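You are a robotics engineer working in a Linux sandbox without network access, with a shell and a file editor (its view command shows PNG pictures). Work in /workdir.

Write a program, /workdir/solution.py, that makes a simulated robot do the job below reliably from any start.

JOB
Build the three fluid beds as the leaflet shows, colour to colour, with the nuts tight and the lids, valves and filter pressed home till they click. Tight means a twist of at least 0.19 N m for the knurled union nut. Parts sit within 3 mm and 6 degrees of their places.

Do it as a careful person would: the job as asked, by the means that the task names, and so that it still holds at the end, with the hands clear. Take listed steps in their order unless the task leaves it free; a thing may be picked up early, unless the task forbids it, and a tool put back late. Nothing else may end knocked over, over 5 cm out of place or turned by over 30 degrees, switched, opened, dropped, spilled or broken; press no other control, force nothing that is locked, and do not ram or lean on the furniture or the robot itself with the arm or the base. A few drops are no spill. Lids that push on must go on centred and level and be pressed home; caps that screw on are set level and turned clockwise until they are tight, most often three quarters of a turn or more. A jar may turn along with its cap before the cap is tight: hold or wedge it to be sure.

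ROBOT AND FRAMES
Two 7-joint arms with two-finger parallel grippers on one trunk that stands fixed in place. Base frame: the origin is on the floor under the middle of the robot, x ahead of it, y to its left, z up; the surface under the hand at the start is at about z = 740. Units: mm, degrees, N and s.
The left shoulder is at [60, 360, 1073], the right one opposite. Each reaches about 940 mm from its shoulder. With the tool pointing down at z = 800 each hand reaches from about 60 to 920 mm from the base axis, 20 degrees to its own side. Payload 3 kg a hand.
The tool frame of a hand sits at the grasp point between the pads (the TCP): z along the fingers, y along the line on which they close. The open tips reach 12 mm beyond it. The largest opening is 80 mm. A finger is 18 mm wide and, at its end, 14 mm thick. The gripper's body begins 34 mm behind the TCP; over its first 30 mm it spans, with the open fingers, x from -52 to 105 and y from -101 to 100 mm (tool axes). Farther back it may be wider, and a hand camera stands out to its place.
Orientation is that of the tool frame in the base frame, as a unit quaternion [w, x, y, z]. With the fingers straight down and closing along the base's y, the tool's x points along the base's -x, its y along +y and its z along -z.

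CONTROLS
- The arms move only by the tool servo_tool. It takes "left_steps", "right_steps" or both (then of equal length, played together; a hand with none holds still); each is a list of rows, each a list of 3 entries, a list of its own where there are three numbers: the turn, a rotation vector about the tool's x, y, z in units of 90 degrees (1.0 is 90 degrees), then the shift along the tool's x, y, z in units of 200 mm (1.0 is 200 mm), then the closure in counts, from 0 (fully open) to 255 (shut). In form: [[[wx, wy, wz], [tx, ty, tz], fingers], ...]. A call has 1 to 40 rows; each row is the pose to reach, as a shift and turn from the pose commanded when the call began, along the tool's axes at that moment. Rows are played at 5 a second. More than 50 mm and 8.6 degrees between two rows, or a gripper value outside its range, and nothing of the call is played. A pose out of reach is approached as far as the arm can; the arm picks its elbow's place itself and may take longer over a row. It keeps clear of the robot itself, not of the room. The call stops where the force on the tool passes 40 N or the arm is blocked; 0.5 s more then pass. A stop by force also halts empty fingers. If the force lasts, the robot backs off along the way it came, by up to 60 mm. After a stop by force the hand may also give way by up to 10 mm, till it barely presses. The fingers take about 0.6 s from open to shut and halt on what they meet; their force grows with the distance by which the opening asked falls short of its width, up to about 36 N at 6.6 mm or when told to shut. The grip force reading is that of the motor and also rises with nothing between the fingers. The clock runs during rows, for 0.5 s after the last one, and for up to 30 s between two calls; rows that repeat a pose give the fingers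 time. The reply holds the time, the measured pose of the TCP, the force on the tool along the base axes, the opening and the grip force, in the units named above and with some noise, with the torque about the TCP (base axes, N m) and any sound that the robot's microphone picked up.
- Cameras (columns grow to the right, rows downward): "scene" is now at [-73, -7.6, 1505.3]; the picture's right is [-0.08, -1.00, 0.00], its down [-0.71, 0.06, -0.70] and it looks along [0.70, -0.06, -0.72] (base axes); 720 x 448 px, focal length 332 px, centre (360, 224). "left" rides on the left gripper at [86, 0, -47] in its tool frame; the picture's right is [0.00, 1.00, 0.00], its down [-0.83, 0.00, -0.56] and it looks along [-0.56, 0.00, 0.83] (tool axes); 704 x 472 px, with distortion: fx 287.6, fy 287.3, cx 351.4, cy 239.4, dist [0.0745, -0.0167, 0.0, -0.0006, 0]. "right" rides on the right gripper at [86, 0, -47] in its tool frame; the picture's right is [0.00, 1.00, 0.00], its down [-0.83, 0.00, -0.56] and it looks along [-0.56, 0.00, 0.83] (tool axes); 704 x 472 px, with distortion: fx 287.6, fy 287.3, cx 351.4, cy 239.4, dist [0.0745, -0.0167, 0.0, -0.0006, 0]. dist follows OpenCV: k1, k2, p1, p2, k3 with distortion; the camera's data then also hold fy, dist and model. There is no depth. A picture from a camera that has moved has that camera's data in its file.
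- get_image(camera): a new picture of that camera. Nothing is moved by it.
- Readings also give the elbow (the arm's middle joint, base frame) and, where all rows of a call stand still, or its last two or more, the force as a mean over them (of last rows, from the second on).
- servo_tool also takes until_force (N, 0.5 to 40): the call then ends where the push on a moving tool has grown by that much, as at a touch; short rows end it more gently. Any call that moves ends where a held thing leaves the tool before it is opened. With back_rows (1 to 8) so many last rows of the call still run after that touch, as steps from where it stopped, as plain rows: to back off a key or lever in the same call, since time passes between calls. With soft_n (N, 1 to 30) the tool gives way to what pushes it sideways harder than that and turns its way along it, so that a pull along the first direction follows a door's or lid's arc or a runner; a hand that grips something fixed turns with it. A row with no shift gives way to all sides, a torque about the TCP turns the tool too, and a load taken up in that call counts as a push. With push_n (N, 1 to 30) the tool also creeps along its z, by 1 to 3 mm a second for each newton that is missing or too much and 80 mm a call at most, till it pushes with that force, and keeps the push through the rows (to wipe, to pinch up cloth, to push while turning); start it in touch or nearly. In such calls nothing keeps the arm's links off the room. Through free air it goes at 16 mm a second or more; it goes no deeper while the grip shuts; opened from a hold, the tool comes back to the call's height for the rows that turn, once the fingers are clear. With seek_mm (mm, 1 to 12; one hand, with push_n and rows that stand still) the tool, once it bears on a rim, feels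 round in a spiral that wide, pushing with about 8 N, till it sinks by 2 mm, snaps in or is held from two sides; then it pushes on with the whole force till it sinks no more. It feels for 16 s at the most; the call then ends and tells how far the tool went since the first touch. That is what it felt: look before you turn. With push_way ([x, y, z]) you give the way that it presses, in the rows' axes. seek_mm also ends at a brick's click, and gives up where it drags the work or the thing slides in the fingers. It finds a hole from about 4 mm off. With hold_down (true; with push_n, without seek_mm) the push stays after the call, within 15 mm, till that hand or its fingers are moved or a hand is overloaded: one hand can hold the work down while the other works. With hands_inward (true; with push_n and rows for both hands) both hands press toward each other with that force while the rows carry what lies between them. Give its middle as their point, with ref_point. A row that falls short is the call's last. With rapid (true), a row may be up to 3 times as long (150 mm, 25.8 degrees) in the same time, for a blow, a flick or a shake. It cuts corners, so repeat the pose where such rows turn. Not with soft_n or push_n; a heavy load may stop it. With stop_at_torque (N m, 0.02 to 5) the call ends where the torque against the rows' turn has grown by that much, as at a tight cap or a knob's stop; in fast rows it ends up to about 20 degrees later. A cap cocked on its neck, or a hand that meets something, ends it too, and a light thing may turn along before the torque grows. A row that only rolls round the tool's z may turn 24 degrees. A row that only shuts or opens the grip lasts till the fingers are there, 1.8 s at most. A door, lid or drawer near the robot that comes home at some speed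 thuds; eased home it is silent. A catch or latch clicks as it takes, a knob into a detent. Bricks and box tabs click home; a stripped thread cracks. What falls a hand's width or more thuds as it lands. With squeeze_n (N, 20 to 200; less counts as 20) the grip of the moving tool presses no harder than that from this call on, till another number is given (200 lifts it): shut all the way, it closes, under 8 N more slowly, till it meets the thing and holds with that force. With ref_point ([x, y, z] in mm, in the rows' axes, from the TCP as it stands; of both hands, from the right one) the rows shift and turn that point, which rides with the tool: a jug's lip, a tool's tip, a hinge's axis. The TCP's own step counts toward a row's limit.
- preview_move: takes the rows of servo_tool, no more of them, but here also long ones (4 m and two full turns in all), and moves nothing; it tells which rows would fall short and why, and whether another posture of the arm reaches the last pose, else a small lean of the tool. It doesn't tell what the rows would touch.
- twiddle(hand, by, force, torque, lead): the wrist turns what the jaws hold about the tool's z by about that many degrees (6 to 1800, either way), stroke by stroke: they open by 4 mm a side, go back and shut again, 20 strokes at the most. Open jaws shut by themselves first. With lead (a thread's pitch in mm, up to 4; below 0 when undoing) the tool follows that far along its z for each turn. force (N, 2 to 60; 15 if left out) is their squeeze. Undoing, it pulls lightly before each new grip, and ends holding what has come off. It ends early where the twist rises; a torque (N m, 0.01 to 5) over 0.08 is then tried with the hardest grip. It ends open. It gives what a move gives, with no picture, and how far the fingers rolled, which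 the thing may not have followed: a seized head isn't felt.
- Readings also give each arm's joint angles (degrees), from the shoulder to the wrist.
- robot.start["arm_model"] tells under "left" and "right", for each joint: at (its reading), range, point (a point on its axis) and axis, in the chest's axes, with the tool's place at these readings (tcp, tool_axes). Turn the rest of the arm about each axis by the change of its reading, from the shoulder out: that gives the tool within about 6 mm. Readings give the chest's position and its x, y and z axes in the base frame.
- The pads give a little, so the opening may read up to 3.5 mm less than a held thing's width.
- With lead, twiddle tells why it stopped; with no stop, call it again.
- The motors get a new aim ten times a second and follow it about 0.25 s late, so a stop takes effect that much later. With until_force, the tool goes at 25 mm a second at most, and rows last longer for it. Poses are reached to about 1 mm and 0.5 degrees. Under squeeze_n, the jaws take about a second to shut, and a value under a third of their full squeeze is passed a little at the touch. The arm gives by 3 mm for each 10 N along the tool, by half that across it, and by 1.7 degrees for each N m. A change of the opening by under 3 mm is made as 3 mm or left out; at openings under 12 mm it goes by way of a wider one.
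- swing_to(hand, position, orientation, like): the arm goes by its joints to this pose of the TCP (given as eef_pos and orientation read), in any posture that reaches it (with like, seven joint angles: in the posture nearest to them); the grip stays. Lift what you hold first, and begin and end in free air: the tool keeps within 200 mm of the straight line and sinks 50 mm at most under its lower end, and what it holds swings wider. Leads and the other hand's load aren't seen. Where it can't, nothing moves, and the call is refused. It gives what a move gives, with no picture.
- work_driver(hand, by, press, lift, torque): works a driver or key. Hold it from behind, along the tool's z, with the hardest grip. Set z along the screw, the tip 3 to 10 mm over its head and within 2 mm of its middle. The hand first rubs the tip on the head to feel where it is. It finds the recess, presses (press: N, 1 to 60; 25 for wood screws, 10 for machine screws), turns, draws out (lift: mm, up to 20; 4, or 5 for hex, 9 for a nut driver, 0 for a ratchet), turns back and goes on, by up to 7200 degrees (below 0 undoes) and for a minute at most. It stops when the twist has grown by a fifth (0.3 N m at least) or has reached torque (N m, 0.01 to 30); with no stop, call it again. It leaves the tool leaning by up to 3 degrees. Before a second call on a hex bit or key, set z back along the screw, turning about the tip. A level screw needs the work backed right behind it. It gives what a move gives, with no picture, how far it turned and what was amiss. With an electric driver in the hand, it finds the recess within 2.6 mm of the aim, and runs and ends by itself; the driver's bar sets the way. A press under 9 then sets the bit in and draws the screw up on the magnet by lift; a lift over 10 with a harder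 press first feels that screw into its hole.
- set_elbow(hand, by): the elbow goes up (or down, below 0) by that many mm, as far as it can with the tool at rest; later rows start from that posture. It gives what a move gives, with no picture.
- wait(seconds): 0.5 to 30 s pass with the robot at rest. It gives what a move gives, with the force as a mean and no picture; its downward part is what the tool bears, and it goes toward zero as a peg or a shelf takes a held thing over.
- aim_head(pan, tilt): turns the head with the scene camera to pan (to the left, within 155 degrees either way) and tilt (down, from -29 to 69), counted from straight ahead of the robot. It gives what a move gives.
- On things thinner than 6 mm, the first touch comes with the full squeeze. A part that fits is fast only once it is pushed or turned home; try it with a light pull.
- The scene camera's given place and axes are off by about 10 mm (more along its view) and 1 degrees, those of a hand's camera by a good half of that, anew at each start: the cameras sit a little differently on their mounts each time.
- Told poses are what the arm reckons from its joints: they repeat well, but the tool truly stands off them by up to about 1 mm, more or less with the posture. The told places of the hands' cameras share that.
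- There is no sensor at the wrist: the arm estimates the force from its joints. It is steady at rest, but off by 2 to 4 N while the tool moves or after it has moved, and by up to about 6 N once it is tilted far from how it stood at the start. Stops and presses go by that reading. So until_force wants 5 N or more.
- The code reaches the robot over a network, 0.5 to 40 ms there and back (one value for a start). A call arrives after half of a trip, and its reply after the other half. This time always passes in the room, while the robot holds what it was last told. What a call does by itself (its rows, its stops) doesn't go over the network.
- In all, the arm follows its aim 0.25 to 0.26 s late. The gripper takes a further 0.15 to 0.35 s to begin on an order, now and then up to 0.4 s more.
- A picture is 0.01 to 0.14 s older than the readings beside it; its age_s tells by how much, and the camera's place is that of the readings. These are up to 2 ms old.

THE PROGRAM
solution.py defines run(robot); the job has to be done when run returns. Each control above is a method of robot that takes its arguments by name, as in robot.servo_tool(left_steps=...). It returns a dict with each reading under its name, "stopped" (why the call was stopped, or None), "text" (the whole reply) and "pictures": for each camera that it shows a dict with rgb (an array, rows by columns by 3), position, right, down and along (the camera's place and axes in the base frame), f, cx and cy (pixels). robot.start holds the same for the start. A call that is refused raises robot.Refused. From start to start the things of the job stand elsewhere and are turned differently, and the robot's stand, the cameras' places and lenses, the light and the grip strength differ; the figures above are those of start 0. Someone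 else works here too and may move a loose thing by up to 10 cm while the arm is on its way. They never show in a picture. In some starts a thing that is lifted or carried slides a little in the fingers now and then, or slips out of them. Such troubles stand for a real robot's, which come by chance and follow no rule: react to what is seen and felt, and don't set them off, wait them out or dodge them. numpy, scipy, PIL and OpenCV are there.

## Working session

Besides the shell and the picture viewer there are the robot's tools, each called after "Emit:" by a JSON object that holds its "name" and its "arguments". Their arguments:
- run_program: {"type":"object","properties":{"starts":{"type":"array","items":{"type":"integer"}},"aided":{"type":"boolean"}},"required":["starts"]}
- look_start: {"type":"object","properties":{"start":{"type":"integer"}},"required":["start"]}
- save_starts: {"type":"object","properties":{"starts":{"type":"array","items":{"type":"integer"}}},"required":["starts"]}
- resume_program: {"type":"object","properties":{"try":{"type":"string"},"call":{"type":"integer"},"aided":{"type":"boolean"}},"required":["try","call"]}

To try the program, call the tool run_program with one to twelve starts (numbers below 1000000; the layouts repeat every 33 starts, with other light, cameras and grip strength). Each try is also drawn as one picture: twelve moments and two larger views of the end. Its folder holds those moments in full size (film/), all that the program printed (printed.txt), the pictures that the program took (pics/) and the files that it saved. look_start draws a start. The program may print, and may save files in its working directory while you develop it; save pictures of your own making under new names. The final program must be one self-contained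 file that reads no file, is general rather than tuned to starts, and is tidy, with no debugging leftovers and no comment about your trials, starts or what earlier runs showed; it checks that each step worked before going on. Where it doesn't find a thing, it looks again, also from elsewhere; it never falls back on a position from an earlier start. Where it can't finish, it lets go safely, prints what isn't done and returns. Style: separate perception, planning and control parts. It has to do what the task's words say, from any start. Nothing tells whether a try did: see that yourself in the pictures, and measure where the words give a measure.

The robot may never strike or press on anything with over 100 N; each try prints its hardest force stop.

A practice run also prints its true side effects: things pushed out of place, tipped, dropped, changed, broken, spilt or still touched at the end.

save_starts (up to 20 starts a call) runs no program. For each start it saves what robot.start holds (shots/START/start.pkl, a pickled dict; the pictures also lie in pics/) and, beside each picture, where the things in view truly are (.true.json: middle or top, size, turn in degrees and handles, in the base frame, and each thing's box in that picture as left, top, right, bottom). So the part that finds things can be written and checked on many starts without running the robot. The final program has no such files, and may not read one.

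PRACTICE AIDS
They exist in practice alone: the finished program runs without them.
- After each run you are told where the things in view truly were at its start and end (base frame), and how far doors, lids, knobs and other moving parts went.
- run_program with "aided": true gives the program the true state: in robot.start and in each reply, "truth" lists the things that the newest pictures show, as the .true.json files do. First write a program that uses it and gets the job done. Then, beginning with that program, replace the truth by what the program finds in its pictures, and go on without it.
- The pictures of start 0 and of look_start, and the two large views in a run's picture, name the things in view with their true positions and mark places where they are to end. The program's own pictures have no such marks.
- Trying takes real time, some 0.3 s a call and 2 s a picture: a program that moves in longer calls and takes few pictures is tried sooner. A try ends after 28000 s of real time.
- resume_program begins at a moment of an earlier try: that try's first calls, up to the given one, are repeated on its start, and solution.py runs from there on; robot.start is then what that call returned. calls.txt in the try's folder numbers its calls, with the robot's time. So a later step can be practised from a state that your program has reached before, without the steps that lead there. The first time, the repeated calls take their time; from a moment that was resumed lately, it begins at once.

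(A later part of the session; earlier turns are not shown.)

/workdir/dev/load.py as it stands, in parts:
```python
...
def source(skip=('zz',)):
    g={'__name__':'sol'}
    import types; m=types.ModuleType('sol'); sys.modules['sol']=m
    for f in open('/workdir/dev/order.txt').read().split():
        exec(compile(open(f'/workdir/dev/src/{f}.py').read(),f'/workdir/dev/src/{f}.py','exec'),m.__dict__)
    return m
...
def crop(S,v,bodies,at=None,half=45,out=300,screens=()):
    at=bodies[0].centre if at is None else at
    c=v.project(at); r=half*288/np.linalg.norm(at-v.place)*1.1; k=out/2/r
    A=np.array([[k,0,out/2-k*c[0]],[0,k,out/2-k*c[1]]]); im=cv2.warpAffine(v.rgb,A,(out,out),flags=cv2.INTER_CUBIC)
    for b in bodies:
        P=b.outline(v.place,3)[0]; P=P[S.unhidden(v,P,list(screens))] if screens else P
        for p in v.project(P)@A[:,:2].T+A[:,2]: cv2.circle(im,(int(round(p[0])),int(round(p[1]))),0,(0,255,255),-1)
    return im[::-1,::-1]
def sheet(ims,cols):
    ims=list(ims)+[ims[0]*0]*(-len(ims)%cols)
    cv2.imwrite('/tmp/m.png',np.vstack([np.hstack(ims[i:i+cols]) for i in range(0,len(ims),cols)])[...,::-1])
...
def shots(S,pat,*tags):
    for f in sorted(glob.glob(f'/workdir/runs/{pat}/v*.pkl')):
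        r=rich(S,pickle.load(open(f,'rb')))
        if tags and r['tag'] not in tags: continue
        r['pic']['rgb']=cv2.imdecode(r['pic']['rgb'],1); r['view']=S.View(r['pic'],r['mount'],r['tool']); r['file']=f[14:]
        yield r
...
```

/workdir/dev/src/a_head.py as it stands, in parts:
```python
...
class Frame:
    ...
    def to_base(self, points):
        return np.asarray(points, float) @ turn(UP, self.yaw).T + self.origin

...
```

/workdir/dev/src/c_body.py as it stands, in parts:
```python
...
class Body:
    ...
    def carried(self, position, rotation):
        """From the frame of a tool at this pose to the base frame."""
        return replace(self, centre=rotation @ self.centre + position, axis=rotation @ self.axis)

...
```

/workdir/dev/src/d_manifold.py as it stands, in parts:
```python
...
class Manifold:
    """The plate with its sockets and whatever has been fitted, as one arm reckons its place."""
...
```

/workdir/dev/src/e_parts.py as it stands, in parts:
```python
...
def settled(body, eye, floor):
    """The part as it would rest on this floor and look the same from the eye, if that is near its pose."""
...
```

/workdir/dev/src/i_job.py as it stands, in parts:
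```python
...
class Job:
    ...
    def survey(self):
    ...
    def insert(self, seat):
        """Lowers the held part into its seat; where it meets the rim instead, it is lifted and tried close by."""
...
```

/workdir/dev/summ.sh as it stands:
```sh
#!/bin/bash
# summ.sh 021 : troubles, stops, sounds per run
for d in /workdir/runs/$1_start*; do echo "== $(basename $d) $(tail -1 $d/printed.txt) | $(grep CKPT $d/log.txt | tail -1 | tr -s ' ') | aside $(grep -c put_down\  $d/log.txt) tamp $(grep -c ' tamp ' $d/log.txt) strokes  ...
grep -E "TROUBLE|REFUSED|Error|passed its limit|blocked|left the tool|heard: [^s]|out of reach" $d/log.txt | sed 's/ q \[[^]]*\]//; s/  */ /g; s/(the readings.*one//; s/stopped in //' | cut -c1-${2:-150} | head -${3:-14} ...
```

Emit:
{"name": "run_program", "arguments": {"starts": [0,1,2,3,4,5,7,8], "aided": true}}

```text
start 0: the program did not end by itself; ended at 75 s after 59 calls; force stops 0; side effects: none; picture: runs/021_start0/film.png
truly, at the start (base frame, mm): porous disc middle [746.0, 100.0, 745.0], turned 138.0 degrees; sealing ring middle [517.0, 212.0, 744.0], turned 179.0 degrees; powder tube middle [726.0, -350.0, 771.0], turned -117.0 degrees; porous disc middle [675.0, 189.0, 745.0], turned -154.0 degrees; sealing ring middle [795.0, 178.0, 744.0], turned 143.0 degrees; powder tube middle [732.0, -222.0, 771.0], turned 163.0 degrees; porous disc middle [772.0, 403.0, 745.0], turned 10.0 degrees; sealing ring middle [544.0, 58.0, 744.0], turned -47.0 degrees; powder tube middle [837.0, -392.0, 771.0], turned 141.0 degrees; knurled union nut middle [585.0, -277.0, 749.0], turned 64.0 degrees; dust lid middle [500.0, -21.0, 747.0], turned 178.0 degrees; needle valve middle [654.0, 137.0, 748.0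], turned 101.0 degrees; knurled union nut middle [540.0, -404.0, 749.0], turned -170.0 degrees; dust lid middle [798.0, 257.0, 747.0], turned 78.0 degrees; needle valve middle [536.0, 57.0, 752.0], turned 5.0 degrees; knurled union nut middle [650.0, -439.0, 749.0], turned 91.0 degrees
truly, at the end (base frame, mm): porous disc middle [746.0, 100.0, 745.0], turned 138.0 degrees; sealing ring middle [517.0, 212.0, 744.0], turned 179.0 degrees; powder tube middle [726.0, -350.0, 771.0], turned -117.0 degrees; porous disc middle [675.0, 189.0, 745.0], turned -154.0 degrees; sealing ring middle [795.0, 178.0, 744.0], turned 143.0 degrees; powder tube middle [732.0, -222.0, 771.0], turned 163.0 degrees; porous disc middle [772.0, 403.0, 745.0], turned 10.0 degrees; sealing ring middle [544.0, 58.0, 744.0], turned -47.0 degrees; powder tube middle [837.0, -392.0, 771.0], turned 141.0 degrees; knurled union nut middle [585.0, -277.0, 749.0], turned 64.0 degrees; dust lid middle [500.0, -21.0, 747.0], turned 178.0 degrees; needle valve middle [654.0, 137.0, 748.0], turned 101.0 degrees; knurled union nut middle [540.0, -404.0, 749.0], turned -170.0 degrees; dust lid middle [798.0, 257.0, 747.0], turned 78.0 degrees; needle valve middle [536.0, 57.0, 752.0], turned 5.0 degrees; knurled union nut middle [650.0, -439.0, 749.0], turned 91.0 degrees

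start 1: the program ran to its end; ended at 847 s after 552 calls; force stops 0; side effects: none; picture: runs/021_start1/film.png
truly, at the start (base frame, mm): porous disc middle [516.0, 170.0, 745.0], turned 71.0 degrees; sealing ring middle [830.0, 255.0, 744.0], turned 67.0 degrees; powder tube middle [456.0, -468.0, 771.0], turned -160.0 degrees; porous disc middle [553.0, 295.0, 745.0], turned 138.0 degrees; sealing ring middle [746.0, 366.0, 744.0], turned 120.0 degrees; powder tube middle [588.0, -248.0, 771.0], turned -75.0 degrees; porous disc middle [799.0, 155.0, 745.0], turned -153.0 degrees; sealing ring middle [594.0, 184.0, 744.0], turned -109.0 degrees; powder tube middle [505.0, 25.0, 771.0], turned -51.0 degrees; knurled union nut middle [721.0, -314.0, 749.0], turned -30.0 degrees; dust lid middle [697.0, 55.0, 747.0], turned 88.0 degrees; needle valve middle [658.0, -208.0, 748.0], turned -8.0 degrees; knurled union nut middle [443.0, -167.0, 749.0], turned -116.0 degrees; dust lid middle [668.0, 231.0, 747.0], turned 106.0 degrees; needle valve middle [689.0, -150.0, 748.0], turned -120.0 degrees; knurled union nut middle [601.0, -393.0, 749.0], turned 48.0 degrees
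truly, at the end (base frame, mm): porous disc middle [627.0, -15.0, 776.0], turned 116.0 degrees; sealing ring middle [627.0, -15.0, 785.0], turned 98.0 degrees; powder tube middle [456.0, -468.0, 771.0], turned -160.0 degrees; porous disc middle [627.0, 80.0, 776.0], turned 167.0 degrees; sealing ring middle [627.0, 80.0, 785.0], turned 134.0 degrees; powder tube middle [588.0, -248.0, 771.0], turned -75.0 degrees; porous disc middle [627.0, -110.0, 776.0], turned -123.0 degrees; sealing ring middle [595.0, 185.0, 744.0], turned -109.0 degrees; powder tube middle [505.0, 25.0, 771.0], turned -51.0 degrees; knurled union nut middle [721.0, -314.0, 749.0], turned -30.0 degrees; dust lid middle [697.0, 55.0, 747.0], turned 88.0 degrees; needle valve middle [658.0, -208.0, 748.0], turned -8.0 degrees; knurled union nut middle [443.0, -167.0, 749.0], turned -116.0 degrees; dust lid middle [668.0, 231.0, 747.0], turned 106.0 degrees; needle valve middle [689.0, -150.0, 748.0], turned -120.0 degrees; knurled union nut middle [601.0, -393.0, 749.0], turned 48.0 degrees
Trying again: the ring doesn't go home.
Trying again: the ring doesn't go home.
Trying again: the ring doesn't go home.
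Trying again: the ring doesn't go home.
Trying again: the ring doesn't go home.
Trying again: the ring doesn't go home.
Trying again: the ring doesn't go home.
Trying again: the ring doesn't go home.
Trying again: the ring doesn't go home.
Trying again: the ring doesn't go home.
e "solution.py", line 2053, in g
    r=f(self,*a,**k)
  File "solution.py", line 1963, in persist
    return step(*arguments)
  File "solution.py", line 2053, in g
    r=f(self,*a,**k)
  File "solution.py", line 1846, in fit
    self.check(self.bench.fitted[-1])
    ~~~~~~~~~~^^^^^^^^^^^^^^^^^^^^^^^
  File "solution.py", line 2059, in g
    if _D.troubles>_MAXT: raise SystemError('too many troubles')
                          ^^^^^^^^^^^^^^^^^^^^^^^^^^^^^^^^^^^^^^
SystemError: too many troubles

real 625 cpu 56

start 2: the program ran to its end; ended at 541 s after 369 calls; force stops 0; side effects: none; picture: runs/021_start2/film.png
truly, at the start (base frame, mm): porous disc middle [842.0, 372.0, 745.0], turned -105.0 degrees; sealing ring middle [392.0, 308.0, 744.0], turned 91.0 degrees; powder tube middle [483.0, -350.0, 771.0], turned -178.0 degrees; porous disc middle [415.0, 181.0, 745.0], turned -66.0 degrees; sealing ring middle [657.0, 266.0, 744.0], turned 11.0 degrees; powder tube middle [876.0, -246.0, 771.0], turned 124.0 degrees; porous disc middle [652.0, 359.0, 745.0], turned -64.0 degrees; sealing ring middle [744.0, 315.0, 744.0], turned 41.0 degrees; powder tube middle [420.0, -10.0, 771.0], turned -147.0 degrees; knurled union nut middle [659.0, -164.0, 749.0], turned -5.0 degrees; dust lid middle [770.0, 149.0, 747.0], turned -72.0 degrees; needle valve middle [742.0, 269.0, 748.0], turned -99.0 degrees; knurled union nut middle [626.0, -262.0, 749.0], turned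 -139.0 degrees; dust lid middle [815.0, 250.0, 747.0], turned -88.0 degrees; needle valve middle [731.0, -190.0, 748.0], turned -85.0 degrees; knurled union nut middle [751.0, -263.0, 749.0], turned -172.0 degrees
truly, at the end (base frame, mm): porous disc middle [628.0, 180.0, 776.0], turned -89.0 degrees; sealing ring middle [392.0, 308.0, 744.0], turned 91.0 degrees; powder tube middle [483.0, -350.0, 771.0], turned -178.0 degrees; porous disc middle [627.0, -10.0, 776.0], turned -11.0 degrees; sealing ring middle [657.0, 266.0, 744.0], turned 11.0 degrees; powder tube middle [876.0, -246.0, 771.0], turned 124.0 degrees; porous disc middle [627.0, 85.0, 776.0], turned -49.0 degrees; sealing ring middle [747.0, 315.0, 744.0], turned 36.0 degrees; powder tube middle [420.0, -10.0, 771.0], turned -147.0 degrees; knurled union nut middle [659.0, -164.0, 749.0], turned -5.0 degrees; dust lid middle [770.0, 149.0, 747.0], turned -72.0 degrees; needle valve middle [742.0, 269.0, 748.0], turned -99.0 degrees; knurled union nut middle [626.0, -262.0, 749.0], turned -139.0 degrees; dust lid middle [815.0, 250.0, 747.0], turned -88.0 degrees; needle valve middle [731.0, -190.0, 748.0], turned -85.0 degrees; knurled union nut middle [751.0, -263.0, 749.0], turned -172.0 degrees
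Trying again: the ring doesn't go home.
Trying again: the ring doesn't go home.
Trying again: the ring doesn't go home.
Trying again: the ring doesn't go home.
Trying again: the ring doesn't go home.
Trying again: the ring doesn't go home.
Stopped: the ring doesn't go home. Not done: fit ring (3), fit purple tube (1), fit green tube (1), fit orange tube (1), fit nut (3), fit purple lid (1), fit green lid (1), fit orange lid (1), fit valve (3), fit filter (1).
real 406 cpu 34

start 3: the program ran to its end; ended at 1622 s after 972 calls; force stops 0; side effects: none; picture: runs/021_start3/film.png
truly, at the start (base frame, mm): porous disc middle [501.0, 86.0, 745.0], turned -43.0 degrees; sealing ring middle [816.0, 162.0, 744.0], turned -78.0 degrees; powder tube middle [643.0, -273.0, 771.0], turned -3.0 degrees; porous disc middle [673.0, 226.0, 745.0], turned -167.0 degrees; sealing ring middle [704.0, 124.0, 744.0], turned 79.0 degrees; powder tube middle [389.0, -112.0, 771.0], turned -161.0 degrees; porous disc middle [623.0, 332.0, 745.0], turned -62.0 degrees; sealing ring middle [519.0, -51.0, 744.0], turned 0.0 degrees; powder tube middle [508.0, -161.0, 771.0], turned 42.0 degrees; knurled union nut middle [691.0, -445.0, 749.0], turned 134.0 degrees; dust lid middle [592.0, 197.0, 747.0], turned 139.0 degrees; needle valve middle [680.0, 27.0, 748.0], turned -48.0 degrees; knurled union nut middle [535.0, -247.0, 749.0], turned 177.0 degrees; dust lid middle [753.0, 51.0, 747.0], turned -34.0 degrees; needle valve middle [869.0, -337.0, 748.0], turned -145.0 degrees; knurled union nut middle [769.0, -341.0, 749.0], turned 157.0 degrees
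truly, at the end (base frame, mm): powder tube middle [627.0, 81.0, 820.0], turned -33.0 degrees; powder tube middle [627.0, -15.0, 820.0], turned 139.0 degrees; powder tube middle [627.0, -110.0, 820.0], turned -3.0 degrees; knurled union nut middle [627.0, -110.0, 792.0], turned 164.0 degrees; dust lid middle [627.0, 81.0, 847.0], turned 169.0 degrees; needle valve middle [680.0, 27.0, 748.0], turned -48.0 degrees; knurled union nut middle [627.0, 80.0, 792.0], turned -166.0 degrees; dust lid middle [627.0, -15.0, 847.0], turned 11.0 degrees; needle valve middle [869.0, -337.0, 748.0], turned -145.0 degrees; knurled union nut middle [627.0, -15.0, 792.0], turned -173.0 degrees; dust lid middle [808.0, 396.0, 747.0], turned -172.0 degrees; air filter middle [597.0, -411.0, 753.0], turned -10.0 degrees; thick washer middle [550.0, -530.0, 744.0], turned -90.0 degrees; thick washer middle [610.0, -530.0, 744.0], turned -90.0 degrees; cavity insert middle [570.0, -605.0, 749.0], turned -87.0 degrees; wing nut middle [680.0, -530.0, 750.0], turned -70.0 degrees
Trying again: the left arm was stopped: stopped in row 17 (left hand): the arm was blocked; the commanded pose is now the measured one.
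Trying again: the left arm was stopped: stopped in row 3 (left hand): the arm was blocked (hand on something outside); the commanded pose is now the measured one.
Trying again: the left arm was stopped: stopped in row 3 (left hand): the arm was blocked (hand on something outside); the commanded pose is now the measured one.
Trying again: the left arm was stopped: stopped in row 3 (left hand): the arm was blocked (hand on something outside); the commanded pose is now the measured one.
Trying again: the left arm was stopped: stopped in row 3 (left hand): the arm was blocked (hand on something outside); the commanded pose is now the measured one.
Trying again: the left arm was stopped: stopped in row 3 (left hand): the arm was blocked (hand on something outside); the commanded pose is now the measured one.
Stopped: the left arm was stopped: stopped in row 3 (left hand): the arm was blocked (hand on something outside); the commanded pose is now the measured one. Not done: fit orange lid (1), fit valve (3), fit filter (1).
real 1460 cpu 187

start 4: the program ran to its end; ended at 2095 s after 1249 calls; force stops 2, the hardest at 56 N; side effects: none; picture: runs/021_start4/film.png
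truly, at the start (base frame, mm): porous disc middle [715.0, 256.0, 745.0], turned 150.0 degrees; sealing ring middle [506.0, 445.0, 744.0], turned -47.0 degrees; powder tube middle [827.0, -118.0, 771.0], turned -77.0 degrees; porous disc middle [520.0, 223.0, 745.0], turned 162.0 degrees; sealing ring middle [490.0, 84.0, 744.0], turned -36.0 degrees; powder tube middle [426.0, -122.0, 771.0], turned -139.0 degrees; porous disc middle [874.0, 452.0, 745.0], turned 168.0 degrees; sealing ring middle [604.0, 251.0, 744.0], turned 29.0 degrees; powder tube middle [762.0, -232.0, 771.0], turned -7.0 degrees; knurled union nut middle [498.0, -28.0, 749.0], turned 106.0 degrees; dust lid middle [712.0, 149.0, 747.0], turned -126.0 degrees; needle valve middle [699.0, 374.0, 748.0], turned 84.0 degrees; knurled union nut middle [469.0, -325.0, 749.0], turned 134.0 degrees; dust lid middle [897.0, 323.0, 747.0], turned -46.0 degrees; needle valve middle [513.0, -215.0, 748.0], turned 135.0 degrees; knurled union nut middle [549.0, -142.0, 749.0], turned 74.0 degrees
truly, at the end (base frame, mm): powder tube middle [626.0, 180.0, 820.0], turned -159.0 degrees; sealing ring middle [490.0, 84.0, 744.0], turned -36.0 degrees; powder tube middle [628.0, 85.0, 812.0], turned 162.0 degrees; sealing ring middle [627.0, -10.0, 785.0], turned 120.0 degrees; powder tube middle [627.0, -10.0, 820.0], turned -37.0 degrees; knurled union nut middle [627.0, 180.0, 792.0], turned 121.0 degrees; dust lid middle [626.0, 180.0, 847.0], turned -141.0 degrees; knurled union nut middle [627.0, -10.0, 792.0], turned 149.0 degrees; dust lid middle [628.0, 85.0, 841.0], turned 60.0 degrees; needle valve middle [513.0, -215.0, 748.0], turned 135.0 degrees; knurled union nut middle [627.0, 85.0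, 792.0], turned 75.0 degrees; dust lid middle [806.0, 247.0, 747.0], turned -35.0 degrees; needle valve middle [769.0, -144.0, 748.0], turned -98.0 degrees; air filter middle [760.0, -327.0, 753.0], turned -163.0 degrees; valve holder middle [760.0, -3.0, 749.0], turned -90.0 degrees; thick washer middle [550.0, -430.0, 744.0], turned -90.0 degrees
Trying again: the ring doesn't go home.
Trying again: the left arm was stopped: stopped in row 6 (left hand): the force on the tool passed its limit at 56 N (the readings are from after the stop); the commanded pose is now the measured one.
Trying again: the ring is no longer where it was.
Trying again: the ring doesn't go home.
Trying again: the ring doesn't go home.
Trying again: the right arm was stopped: stopped in row 7 (right hand): the force on the tool passed its limit at 47 N (the readings are from after the stop); the commanded pose is now the measured one.
Trying again: the green lid doesn't go home.
Trying again: no hand can get at the green lid.
Trying again: no hand can get at the green lid.
Trying again: no hand can get at the green lid.
le "solution.py", line 1963, in persist
    return step(*arguments)
  File "solution.py", line 2053, in g
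    r=f(self,*a,**k)
  File "solution.py", line 1843, in fit
    self.fetch(seat)
    ~~~~~~~~~~^^^^^^
  File "solution.py", line 1802, in fetch
    self.set_aside(part)
    ~~~~~~~~~~~~~~^^^^^^
  File "solution.py", line 2059, in g
    if _D.troubles>_MAXT: raise SystemError('too many troubles')
                          ^^^^^^^^^^^^^^^^^^^^^^^^^^^^^^^^^^^^^^
SystemError: too many troubles

real 1869 cpu 199

start 5: the program ran to its end; ended at 1205 s after 917 calls; force stops 1, the hardest at 40 N; side effects: none; picture: runs/021_start5/film.png
truly, at the start (base frame, mm): porous disc middle [572.0, 285.0, 745.0], turned 100.0 degrees; sealing ring middle [859.0, 247.0, 744.0], turned -178.0 degrees; powder tube middle [733.0, -404.0, 771.0], turned 121.0 degrees; porous disc middle [773.0, 216.0, 745.0], turned 80.0 degrees; sealing ring middle [755.0, 315.0, 744.0], turned 129.0 degrees; powder tube middle [684.0, -211.0, 771.0], turned -40.0 degrees; porous disc middle [543.0, 399.0, 745.0], turned 95.0 degrees; sealing ring middle [417.0, 32.0, 744.0], turned -163.0 degrees; powder tube middle [894.0, -430.0, 771.0], turned -98.0 degrees; knurled union nut middle [438.0, -366.0, 749.0], turned 34.0 degrees; dust lid middle [695.0, 57.0, 747.0], turned -41.0 degrees; needle valve middle [455.0, -84.0, 748.0], turned -156.0 degrees; knurled union nut middle [371.0, -147.0, 749.0], turned -97.0 degrees; dust lid middle [675.0, 150.0, 747.0], turned 102.0 degrees; needle valve middle [675.0, 214.0, 748.0], turned -88.0 degrees; knurled union nut middle [474.0, -211.0, 749.0], turned 83.0 degrees
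truly, at the end (base frame, mm): porous disc middle [627.0, -15.0, 776.0], turned 130.0 degrees; sealing ring middle [552.0, 46.0, 772.0], turned -88.0 degrees; powder tube middle [733.0, -404.0, 771.0], turned 121.0 degrees; porous disc middle [627.0, -109.0, 776.0], turned 110.0 degrees; sealing ring middle [626.0, 79.0, 785.0], turned 159.0 degrees; powder tube middle [684.0, -211.0, 771.0], turned -40.0 degrees; porous disc middle [627.0, 80.0, 776.0], turned 111.0 degrees; sealing ring middle [417.0, 32.0, 744.0], turned -163.0 degrees; powder tube middle [894.0, -430.0, 771.0], turned -98.0 degrees; knurled union nut middle [438.0, -366.0, 749.0], turned 34.0 degrees; dust lid middle [772.0, 57.0, 747.0], turned -42.0 degrees; needle valve middle [455.0, -84.0, 748.0], turned -156.0 degrees; knurled union nut middle [371.0, -147.0, 749.0], turned -97.0 degrees; dust lid middle [675.0, 150.0, 747.0], turned 102.0 degrees; needle valve middle [675.0, 214.0, 748.0], turned -88.0 degrees; knurled union nut middle [474.0, -211.0, 749.0], turned 83.0 degrees
Trying again: the ring doesn't go home.
Trying again: the ring doesn't go home.
Trying again: the ring doesn't go home.
Trying again: the ring doesn't go into its seat.
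Trying again: the ring doesn't go into its seat.
Trying again: the ring doesn't go into its seat.
Trying again: the ring doesn't go home.
Trying again: the ring doesn't go into its seat.
Stopped: the ring doesn't go home. Not done: fit ring (2), fit purple tube (1), fit green tube (1), fit orange tube (1), fit nut (3), fit purple lid (1), fit green lid (1), fit orange lid (1), fit valve (3), fit filter (1).
real 804 cpu 43

start 7: the program ran to its end; ended at 2298 s after 1389 calls; force stops 0; side effects: none; picture: runs/021_start7/film.png
truly, at the start (base frame, mm): porous disc middle [692.0, 398.0, 745.0], turned 123.0 degrees; sealing ring middle [565.0, 339.0, 744.0], turned 69.0 degrees; powder tube middle [783.0, -365.0, 771.0], turned -88.0 degrees; porous disc middle [433.0, 237.0, 745.0], turned 135.0 degrees; sealing ring middle [676.0, 185.0, 744.0], turned -81.0 degrees; powder tube middle [469.0, -421.0, 771.0], turned -5.0 degrees; porous disc middle [504.0, 156.0, 745.0], turned 104.0 degrees; sealing ring middle [874.0, 238.0, 744.0], turned 142.0 degrees; powder tube middle [410.0, -127.0, 771.0], turned 179.0 degrees; knurled union nut middle [466.0, -239.0, 749.0], turned -112.0 degrees; dust lid middle [742.0, 269.0, 747.0], turned -95.0 degrees; needle valve middle [588.0, 148.0, 748.0], turned 14.0 degrees; knurled union nut middle [677.0, -444.0, 749.0], turned 81.0 degrees; dust lid middle [881.0, 316.0, 747.0], turned 110.0 degrees; needle valve middle [763.0, -268.0, 748.0], turned 104.0 degrees; knurled union nut middle [655.0, -227.0, 749.0], turned -145.0 degrees
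truly, at the end (base frame, mm): powder tube middle [627.0, 80.0, 820.0], turned -103.0 degrees; powder tube middle [626.0, -15.0, 820.0], turned -20.0 degrees; powder tube middle [627.0, -110.0, 820.0], turned 119.0 degrees; knurled union nut middle [627.0, -15.0, 792.0], turned -95.0 degrees; dust lid middle [627.0, 80.0, 847.0], turned -65.0 degrees; needle valve middle [563.0, 80.0, 777.0], turned 145.0 degrees; knurled union nut middle [627.0, -110.0, 792.0], turned 110.0 degrees; dust lid middle [626.0, -15.0, 847.0], turned -174.0 degrees; needle valve middle [564.0, -110.0, 777.0], turned 165.0 degrees; knurled union nut middle [627.0, 80.0, 792.0], turned -173.0 degrees; dust lid middle [627.0, -110.0, 847.0], turned -73.0 degrees; needle valve middle [563.0, -15.0, 777.0], turned 113.0 degrees; air filter middle [593.0, -173.0, 787.0], turned -83.0 degrees; thick washer middle [550.0, -530.0, 744.0], turned -90.0 degrees; thick washer middle [610.0, -530.0, 744.0], turned -90.0 degrees; cavity insert middle [570.0, -605.0, 749.0], turned -87.0 degrees
Trying again: the ring is no longer where it was.
Trying again: the ring doesn't go home.
Trying again: the ring doesn't go home.
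Trying again: the ring doesn't go home.
Trying again: the ring is no longer where it was.
Trying again: the ring doesn't go home.
The three fluid beds are built.
real 2087 cpu 269

start 8: the program ran to its end; ended at 698 s after 449 calls; force stops 0; side effects: none; picture: runs/021_start8/film.png
truly, at the start (base frame, mm): porous disc middle [550.0, 242.0, 745.0], turned 63.0 degrees; sealing ring middle [669.0, 304.0, 744.0], turned 169.0 degrees; powder tube middle [488.0, -42.0, 771.0], turned 64.0 degrees; porous disc middle [743.0, 434.0, 745.0], turned -74.0 degrees; sealing ring middle [612.0, 394.0, 744.0], turned 86.0 degrees; powder tube middle [602.0, -437.0, 771.0], turned -30.0 degrees; porous disc middle [718.0, 83.0, 745.0], turned -164.0 degrees; sealing ring middle [641.0, 212.0, 744.0], turned 127.0 degrees; powder tube middle [409.0, -365.0, 771.0], turned -97.0 degrees; knurled union nut middle [380.0, -198.0, 749.0], turned 35.0 degrees; dust lid middle [792.0, 94.0, 747.0], turned -160.0 degrees; needle valve middle [691.0, 17.0, 748.0], turned -14.0 degrees; knurled union nut middle [733.0, -352.0, 749.0], turned -62.0 degrees; dust lid middle [842.0, 296.0, 747.0], turned 38.0 degrees; needle valve middle [719.0, 204.0, 748.0], turned -77.0 degrees; knurled union nut middle [664.0, -262.0, 749.0], turned 84.0 degrees
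truly, at the end (base frame, mm): sealing ring middle [627.0, -15.0, 785.0], turned -161.0 degrees; powder tube middle [627.0, 80.0, 820.0], turned 4.0 degrees; porous disc middle [627.0, -15.0, 776.0], turned -14.0 degrees; powder tube middle [627.0, -15.0, 820.0], turned -45.0 degrees; porous disc middle [627.0, -110.0, 776.0], turned -115.0 degrees; sealing ring middle [627.0, -110.0, 785.0], turned 156.0 degrees; powder tube middle [627.0, -110.0, 820.0], turned -171.0 degrees; knurled union nut middle [380.0, -198.0, 749.0], turned 35.0 degrees; dust lid middle [792.0, 94.0, 747.0], turned -160.0 degrees; needle valve middle [691.0, 17.0, 748.0], turned -14.0 degrees; knurled union nut middle [733.0, -352.0, 749.0], turned -62.0 degrees; dust lid middle [842.0, 296.0, 747.0], turned 38.0 degrees; needle valve middle [719.0, 204.0, 748.0], turned -77.0 degrees; knurled union nut middle [664.0, -262.0, 749.0], turned 84.0 degrees; dust lid middle [382.0, 43.0, 747.0], turned 27.0 degrees; needle valve middle [593.0, -249.0, 748.0], turned 132.0 degrees
Trying again: the left arm was stopped: stopped in row 9 (left hand): the arm was blocked; the commanded pose is now the measured one.
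Trying again: the left arm was stopped: stopped in row 9 (left hand): the arm was blocked; the commanded pose is now the measured one.
Trying again: the left arm was stopped: stopped in row 11 (left hand): the arm was blocked (forearm on something outside); the commanded pose is now the measured one.
Trying again: the left arm was stopped: stopped in row 2 (left hand): the arm was blocked; the commanded pose is now the measured one.
Trying again: the left arm was stopped: stopped in row 2 (left hand): the arm was blocked; the commanded pose is now the measured one.
Trying again: the ring doesn't go home.
Trying again: the ring doesn't go home.
Trying again: the ring doesn't go home.
Trying again: the left arm was stopped: out of reach.
Trying again: the left arm was stopped: out of reach.
n g
    r=f(self,*a,**k)
  File "solution.py", line 1843, in fit
    self.fetch(seat)
    ~~~~~~~~~~^^^^^^
  File "solution.py", line 1801, in fetch
    return self.take(part, partial(self.planner.fitting_grasp, part, seat))
           ~~~~~~~~~^^^^^^^^^^^^^^^^^^^^^^^^^^^^^^^^^^^^^^^^^^^^^^^^^^^^^^^
  File "solution.py", line 2059, in g
    if _D.troubles>_MAXT: raise SystemError('too many troubles')
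                          ^^^^^^^^^^^^^^^^^^^^^^^^^^^^^^^^^^^^^^
SystemError: too many troubles

real 806 cpu 210
```

```bash
cd /workdir
cat runs/021_start0/printed.txt | tail -5; tail -3 runs/021_start0/log.txt | cut -c1-150; for s in 1 2 7; do grep -E "seen (ring|disc)|tamp|TROUBLE" runs/021_start$s/log.txt | tr -s ' ' | cut -c1-140 | head -9; done; grep -A12 -m1 " tamp ring" runs/021_start2/log.txt | sed 's/ q \[[^]]*\]//; s/  */ /g' | cut -c1-130
```

```text
  57     72     look survey
  58     75     . servo l 8 [555.9 295.5 965.8] F [-0.2 -1.4 -0.5] Mz 0.07 w 80.0 q [-10  11  17 119   0  70   8] 
  59     75     look survey
 108 174 seen disc [627.7 80.5 775.3] t3 h-140 rise -1.1 true [627.0, 80.0, 776.0] tilt 0 err [ 0.7 0.5 -0.7]
 130 203 seen disc [627.4 -14.6 776.1] t1 h109 rise -0.3 true [627.0, -15.0, 776.0] tilt 0 err [0.4 0.4 0.1]
 153 235 seen disc [ 627.5 -109.5 774.8] t1 h-172 rise -1.4 true [627.0, -110.0, 776.0] tilt 0 err [ 0.5 0.5 -1.2]
 179 272 seen ring [627.5 80.6 789. ] t3 h166 rise 3.6 true [594.0, 184.0, 744.0] tilt 0 err [ 33.5 -103.4 45. ]
 179 272 tamp ring [627.5 80.6 789. ] t3 h166 789.2631162163714
 188 287 TROUBLE the ring doesn't go home
 211 320 seen ring [627.7 80.5 789. ] t3 h164 rise 3.6 true [594.0, 184.0, 744.0] tilt 0 err [ 33.7 -103.5 45. ]
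 211 320 tamp ring [627.7 80.5 789. ] t3 h164 789.2631162163714
 218 332 TROUBLE the ring doesn't go home
 78 119 seen disc [627.4 180. 775.3] t2 h168 rise -0.4 true [628.0, 180.0, 776.0] tilt 0 err [-0.6 0. -0.7]
 101 150 seen disc [627.4 85. 774.9] t1 h115 rise -0.9 true [627.0, 85.0, 776.0] tilt 0 err [ 0.4 0. -1.1]
 125 182 seen disc [627.4 -10.3 774.7] t1 h154 rise -1.1 true [627.0, -10.0, 776.0] tilt 0 err [ 0.4 -0.3 -1.3]
 149 216 seen ring [627.3 179.9 788.7] t2 h169 rise 3.9 true [657.0, 266.0, 744.0] tilt 0 err [-29.7 -86.1 44.7]
 149 216 tamp ring [627.3 179.9 788.7] t2 h169 788.6230506181626
 158 230 TROUBLE the ring doesn't go home
 182 265 seen ring [627.3 180. 788.4] t3 h168 rise 3.6 true [657.0, 266.0, 744.0] tilt 0 err [-29.7 -86. 44.4]
 182 265 tamp ring [627.3 180. 788.4] t3 h168 788.6230506181626
 191 279 TROUBLE the ring doesn't go home
 80 121 seen disc [627. 79.7 774.3] t1 h139 rise -1.5 true [627.0, 80.0, 776.0] tilt 0 err [-0. -0.3 -1.7]
 105 154 seen disc [627. -15.3 774.4] t1 h173 rise -1.7 true [627.0, -15.0, 776.0] tilt 0 err [ 0. -0.3 -1.6]
 126 183 seen disc [ 627.1 -110.3 774.4] t2 h109 rise -1.6 true [627.0, -110.0, 776.0] tilt 0 err [ 0.1 -0.3 -1.6]
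 132 193 TROUBLE the ring is no longer where it was
 155 224 seen ring [627.1 79.6 788.9] t2 h161 rise 4.2 true [676.0, 185.0, 744.0] tilt 0 err [ -48.9 -105.4 44.9]
 155 224 tamp ring [627.1 79.6 788.9] t2 h161 788.8150311291328
 164 238 TROUBLE the ring doesn't go home
 188 270 seen ring [627.3 79.7 785.1] t0 h-92 rise 0.3 true [627.0, 80.0, 785.0] tilt 0 err [ 0.3 -0.3 0.1]
 231 334 seen ring [626.9 -15.2 789.2] t2 h168 rise 4.2 true [627.0, 80.0, 785.0] tilt 0 err [ -0.1 -95.2 4.2]
 149 216 tamp ring [627.3 179.9 788.7] t2 h169 788.6230506181626
 150 218 . servo l 2 [651.2 169.1 875.9] F [-0.4 0.2 -0.5] Mz 0.05 w 10.1 
 151 221 . servo l 8 [627.7 180.3 815.3] F [ 0. 1. -1.2] Mz -0.04 w 10.1 
 152 222 . servo l 3 [626.8 180.2 810.6] F [1. 1. 0.2] Mz -0.01 w 10.1 
 153 223 . servo l 3 [627.8 179.2 810.4] F [-0.4 0. 0.9] Mz -0.11 w 10.1 
 154 224 . servo l 3 [626.5 179.5 810.5] F [ 0.6 0.2 -1.8] Mz 0.09 w 10.1 
 155 227 . servo l 11 until_f [627.4 179.5 796.4] F [ 1.7 -0.9 -0.7] Mz 0.07 w 10.1 
 156 228 . servo l 1 [627.3 179.6 796.5] F [ 1.8 -0.7 -0.5] Mz 0.08 w 10.1 
 157 229 . servo l 3 [626.9 179.9 831.2] F [-0.2 0. -1.3] Mz -0.02 w 10.1 
 158 230 . servo l 2 [626.9 179.9 831.3] F [-0.3 0.2 -1.2] Mz -0.02 w 59.8 
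 158 230 TROUBLE the ring doesn't go home
 158 230 find_missing [626.9 179.9 831.3]
 159 232 . servo l 8 [678.2 180. 926.2] F [-0.4 0.2 -0.5] Mz 0.04 w 59.8 
```

```bash
cd /workdir; for s in 3 8; do echo == $s; grep -B7 -A3 -m1 "blocked" runs/021_start$s/log.txt | sed 's/  */ /g; s/; the commanded.*//' | cut -c1-220; done; grep "blocked\|out of reach" runs/021_start8/log.txt | grep servo | sed 's/  */ /g; s/; the commanded.*//' | cut -c1-220;  echo == 4; grep -B4 "passed its limit" runs/021_start4/log.txt | grep -v TROUBLE| sed 's/  */ /g; s/(the readings.*//' | cut -c1-220
```

```text
== 3
 961 1607 seen green lid [628.4 -14.7 847.1] t0 h91 rise -1.2 true [627.0, -15.0, 847.0] tilt 0 err [1.4 0.3 0.1]
 961 1607 CKPT 14 3
 961 1607 persist orange lid [ 0. -95. 79.5] t0 h0
 961 1607 find_missing [626.2 -14.1 943.4]
 961 1607 fit orange lid [ 0. -95. 79.5] t0 h0
 961 1607 take orange lid [808.5 396.2 747. ] t0 h-49 
 962 1609 . servo l 2 [626.2 -14.1 943.3] F [0.5 1.3 0.2] Mz 0.05 w 79.8 q [ 42 24 -8 112 1 27 8] 
 963 1613 . servo l 19 [821.3 429.8 941.6] F [0.4 1.4 0.6] Mz -0.18 w 79.8 q [ -2 61 -18 43 32 88 56] STOP stopped in row 17 (left hand): the arm was blocked
 963 1613 TROUBLE the left arm was stopped: stopped in row 17 (left hand): the arm was blocked
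 963 1613 find_missing [821.3 429.8 941.6]
 963 1613 fit orange lid [ 0. -95. 79.5] t0 h0
== 8
 59 76 find_missing [505.1 295.9 965.7]
 59 76 fit disc [ 0. 95. 8.] t0 h0
 59 76 take disc [742.2 434.8 744.6] t1 h-118 
 60 98 . servo l 13 [769. 387.4 860.7] F [-0.4 -0.4 0.3] Mz -0.15 w 80.1 q [ -9 51 16 73 -31 72 -44] 
 61 98 look take
 61 98 measure disc [742.2 434.8 744.6] t1 h-118 left
 61 98 -> disc [742.2 434.9 745. ] t0 h0 true [743.0, 434.0, 745.0] tilt 0 err [-0.8 0.9 -0. ]
 62 101 . servo l 11 [745.8 427.6 861.1] F [ 0.8 -1.5 -0.7] Mz -0.09 w 80.1 q [-19 41 16 91 -15 53 -18] STOP stopped in row 9 (left hand): the arm was blocked
 62 101 TROUBLE the left arm was stopped: stopped in row 9 (left hand): the arm was blocked
 62 101 find_missing [745.8 427.6 861.1]
 62 101 fit disc [ 0. 95. 8.] t0 h0
 62 101 . servo l 11 [745.8 427.6 861.1] F [ 0.8 -1.5 -0.7] Mz -0.09 w 80.1 q [-19 41 16 91 -15 53 -18] STOP stopped in row 9 (left hand): the arm was blocked
 65 106 . servo l 11 [743.8 432.1 859.9] F [-0.7 -0.8 -1.8] Mz -0.04 w 80.1 q [-19 40 15 93 -13 50 -15] STOP stopped in row 9 (left hand): the arm was blocked
 68 112 . servo l 11 [742.3 434.1 823.6] F [ 0.5 -1.2 -0.3] Mz -0.04 w 80.1 q [-18 43 13 94 -13 45 -14] STOP stopped in row 11 (left hand): the arm was blocked (forearm on something outside)
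 69 113 . servo l 10 [741. 433.3 825.6] F [-0.4 -2.1 -0.9] Mz -0.08 w 80.1 q [-18 43 13 94 -13 45 -14] STOP stopped in row 2 (left hand): the arm was blocked
 78 126 . servo l 3 [742.8 433.7 762.7] F [-0.7 -2.1 0.3] Mz -0.1 w 43.2 q [-16 50 11 91 -13 40 -14] STOP stopped in row 2 (left hand): the arm was blocked
 447 696 . servo l 25 [ 393.3 -220.3 1049. ] F [-0.7 -1.4 0.8] Mz -0.19 w 80.1 q [ 41 42 33 63 -22 100 -1] left hand out of reach, approached as far as the arm can: row 19 (row 19: the arm would meet the other arm; short
 448 697 . servo l 8 [ 393.1 -220.3 1050. ] F [-0.8 -1.2 0.4] Mz -0.21 w 80.1 q [ 41 42 33 63 -22 100 -1] left hand out of reach, approached as far as the arm can: row 2 (row 2: the arm would meet the other arm; short by
 449 698 . servo l 8 [ 393.1 -220.3 1050. ] F [-0.9 -1.1 0.3] Mz -0.21 w 80.1 q [ 41 42 33 63 -22 100 -1] left hand out of reach, approached as far as the arm can: row 2 (row 2: the arm would meet the other arm; short by
== 4
 205 307 . servo l 2 [627.4 86.2 824.3] F [-0.7 -0.4 0.4] Mz -0.03 w 44.8 q [ 8 36 19 109 -18 38 37] 
 206 307 look line_up
 206 307 inhand ring [ 0.2 0. 12.7] -> [ 0.7 -0.8 20.8] swing 37.0 tilt 36.7 true [627.0, 180.0, 785.0] tilt 0 err [ -0.2 -94.6 18.5]
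 206 307 lined aim [626.6 86.4 787.8] nominal [626.7 86.3 785.2] depth 8.2
 207 309 . servo l 7 [612.9 92.9 807.3] F [0.5 2. 0.6] Mz -0.04 w 44.8 q [ 64 45 -47 119 -72 -13 111] STOP stopped in row 6 (left hand): the force on the tool passed its limit at 56 N 
--
 585 990 . servo r 7 stop_at [595.8 200.1 797.9] F [-29.8 3.9 3.2] Mz 0.43 w 36.1 q [ 83 80 -51 61 1 55 98] 
 585 990 twist 0.64 
 586 994 . servo r 8 [607.7 176.6 797.7] F [ 1.8 -2.2 0.9] Mz 0.29 w 66.1 q [ 86 69 -49 93 -10 3 78] 
 587 996 . servo r 2 [607.6 178.5 798. ] F [-0.2 0.1 1.1] Mz 0.14 w 55.9 q [ 86 69 -49 93 -10 3 78] 
 588 1000 . servo r 7 stop_at [590.3 205.3 797. ] F [-1.8 2.4 -0.1] Mz 0.23 w 0.4 q [ 84 79 -50 62 1 54 98] STOP stopped in row 7 (right hand): the force on the tool passed its limit at 47 N 
 589 1002 . servo r 5 [608.2 184. 797.9] F [ 0.4 -1.4 2. ] Mz 0.26 w 68.0 q [ 88 73 -51 82 -4 28 89] 
 590 1004 . servo r 6 [608.3 184.1 907.5] F [ 1. -2.3 0.7] Mz 0.28 w 68.0 q [ 91 62 -54 88 -6 32 83] 
```

```bash
cd /workdir/dev; dmesg 2>/dev/null | tail -3 | cut -c1-200; cat > /tmp/a.py <<'EOF'
import sys; sys.path.insert(0,'/workdir/dev')
from load import *
S=source(); ims=[]
for pat,ns in (('021_start1',(108,179)),('021_start2',(78,149)),('021_start7',(155,188)),('021_start4',range(150,330))):
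  for r in shots(S,pat,'inspect','line_up'):
    if r['n'] not in ns or len(ims)>=12: continue
    v=r['view']; p,R,w=r['tool']
    if r['held'] and r['n']!=206: continue
    b=r['held'].carried(p,R) if r['held'] else S.replace(r['subject'],centre=r['frame'].to_base(r['subject'].centre))
    im=(255*(crop(S,v,[b],half=38,out=330,screens=[S.Manifold(r['frame'])])/255)**.7).astype(np.uint8).copy(); cv2.putText(im,pat[-1]+' '+str(r['n']),(4,16),0,.5,(255,255,0)); ims.append(im)
sheet(ims,4)
EOF
rm -f /tmp/m.png; python /tmp/a.py; grep -E "ring|TROUBLE" ../runs/021_start4/log.txt | grep -E "seen|TROUBLE|inhand|->|tamp" | tr -s ' ' | cut -c1-120 | head -40
```

```text
 145 218 -> ring [504.8 446.5 744.2] t0 h0 true [506.0, 445.0, 744.0] tilt 0 err [-1.2 1.5 0.2]
 148 222 -> ring [504.9 446.6 744.2] t0 h0 true [506.0, 445.0, 744.0] tilt 0 err [-1.1 1.6 0.2]
 155 233 inhand ring [-0.1 -0. 12.3] -> [-0.4 1.1 12.2] swing 0.1 tilt 0.1 true [628.0, 181.0, 811.0] tilt 0 err [-0.9 1
 162 241 seen ring [626.5 181.4 785.2] t0 h-171 rise 0.1 true [627.0, 180.0, 785.0] tilt 0 err [-0.5 1.4 0.2]
 165 246 -> ring [603.4 252.2 744.2] t0 h0 true [604.0, 251.0, 744.0] tilt 0 err [-0.6 1.2 0.2]
 168 250 -> ring [603.2 252.3 744.2] t0 h0 true [604.0, 251.0, 744.0] tilt 0 err [-0.8 1.3 0.2]
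 175 261 inhand ring [ 0.1 -0. 12.3] -> [ 4.2 1.2 18.1] swing 33.4 tilt 33.4 true [627.0, 180.0, 785.0] tilt 0 err [ -4.
 183 272 seen ring [626.6 86.1 789.4] t2 h142 rise 4.1 true [627.0, 180.0, 785.0] tilt 0 err [ -0.4 -93.9 4.4]
 183 272 tamp ring [626.6 86.1 789.4] t2 h142 789.2477284802309
 191 284 TROUBLE the ring doesn't go home
 196 292 -> ring [603. 252.5 744.2] t0 h0 true [603.0, 251.0, 744.0] tilt 0 err [0. 1.5 0.2]
 199 296 -> ring [603.1 252.5 744.2] t0 h0 true [603.0, 251.0, 744.0] tilt 0 err [0.1 1.5 0.2]
 206 307 inhand ring [ 0.2 0. 12.7] -> [ 0.7 -0.8 20.8] swing 37.0 tilt 36.7 true [627.0, 180.0, 785.0] tilt 0 err [ -0.
 207 309 TROUBLE the left arm was stopped: stopped in row 6 (left hand): the force on the tool passed its limit at 56 N 
 218 331 TROUBLE the ring is no longer where it was
 220 334 -> ring [602.6 252.4 744.2] t0 h0 true [603.0, 251.0, 744.0] tilt 0 err [-0.4 1.4 0.2]
 223 339 -> ring [602.7 252.8 744.2] t0 h0 true [603.0, 251.0, 744.0] tilt 0 err [-0.3 1.8 0.2]
 231 351 inhand ring [ 0.3 0. 13.2] -> [ 6.8 0.3 18.7] swing 34.3 tilt 34.3 true [627.0, 180.0, 785.0] tilt 0 err [ -7. 
 240 363 seen ring [626.7 86.4 788.6] t4 h157 rise 3.4 true [627.0, 180.0, 785.0] tilt 0 err [ -0.3 -93.6 3.6]
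 240 363 tamp ring [626.7 86.4 788.6] t4 h157 789.2477284802309
 252 383 -> ring [489.9 85. 744.2] t0 h0 true [490.0, 84.0, 744.0] tilt 0 err [-0.1 1. 0.2]
 255 387 -> ring [489.8 84.9 744.2] t0 h0 true [490.0, 84.0, 744.0] tilt 0 err [-0.2 0.9 0.2]
 266 402 inhand ring [ 0. 0. 13.5] -> [ 4.6 -0.7 21.1] swing 34.8 tilt 34.5 true [490.0, 84.0, 744.0] tilt 0 err [131.9 
 273 412 seen ring [626.7 -8.5 788.7] t4 h159 rise 3.4 true [490.0, 84.0, 744.0] tilt 0 err [136.7 -92.5 44.7]
 273 412 tamp ring [626.7 -8.5 788.7] t4 h159 789.2477284802309
 280 425 TROUBLE the ring doesn't go home
 285 435 -> ring [601.6 252.4 744.2] t0 h0 true [602.0, 251.0, 744.0] tilt 0 err [-0.4 1.4 0.2]
 288 439 -> ring [601.6 252.3 744.2] t0 h0 true [602.0, 251.0, 744.0] tilt 0 err [-0.4 1.3 0.2]
 296 451 inhand ring [-0.3 -0. 12.5] -> [-0.4 1.8 22.3] swing 33.6 tilt 33.4 true [490.0, 84.0, 744.0] tilt 0 err [137.7
 305 463 seen ring [626.7 -9. 788.9] t5 h151 rise 3.6 true [490.0, 84.0, 744.0] tilt 0 err [136.7 -93. 44.9]
 305 463 tamp ring [626.7 -9. 788.9] t5 h151 789.2477284802309
 314 479 TROUBLE the ring doesn't go home
 319 489 -> ring [601.2 252.3 744.2] t0 h0 true [601.0, 251.0, 744.0] tilt 0 err [0.2 1.3 0.2]
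 322 493 -> ring [601.1 252.4 744.2] t0 h0 true [601.0, 251.0, 744.0] tilt 0 err [0.1 1.4 0.2]
 329 505 inhand ring [-0.1 0. 12.3] -> [-0.3 0.5 13.2] swing 0.2 tilt 0.2 true [628.0, -9.0, 810.0] tilt 0 err [-0.5 1. 
 336 513 seen ring [626.8 -8.7 786.2] t0 h23 rise 0.8 true [627.0, -10.0, 785.0] tilt 0 err [-0.2 1.3 1.2]
 590 1004 TROUBLE the right arm was stopped: stopped in row 7 (right hand): the force on the tool passed its limit at 47
1245 2090 TROUBLE the green lid doesn't go home
1249 2095 TROUBLE no hand can get at the green lid
1249 2095 TROUBLE no hand can get at the green lid
```

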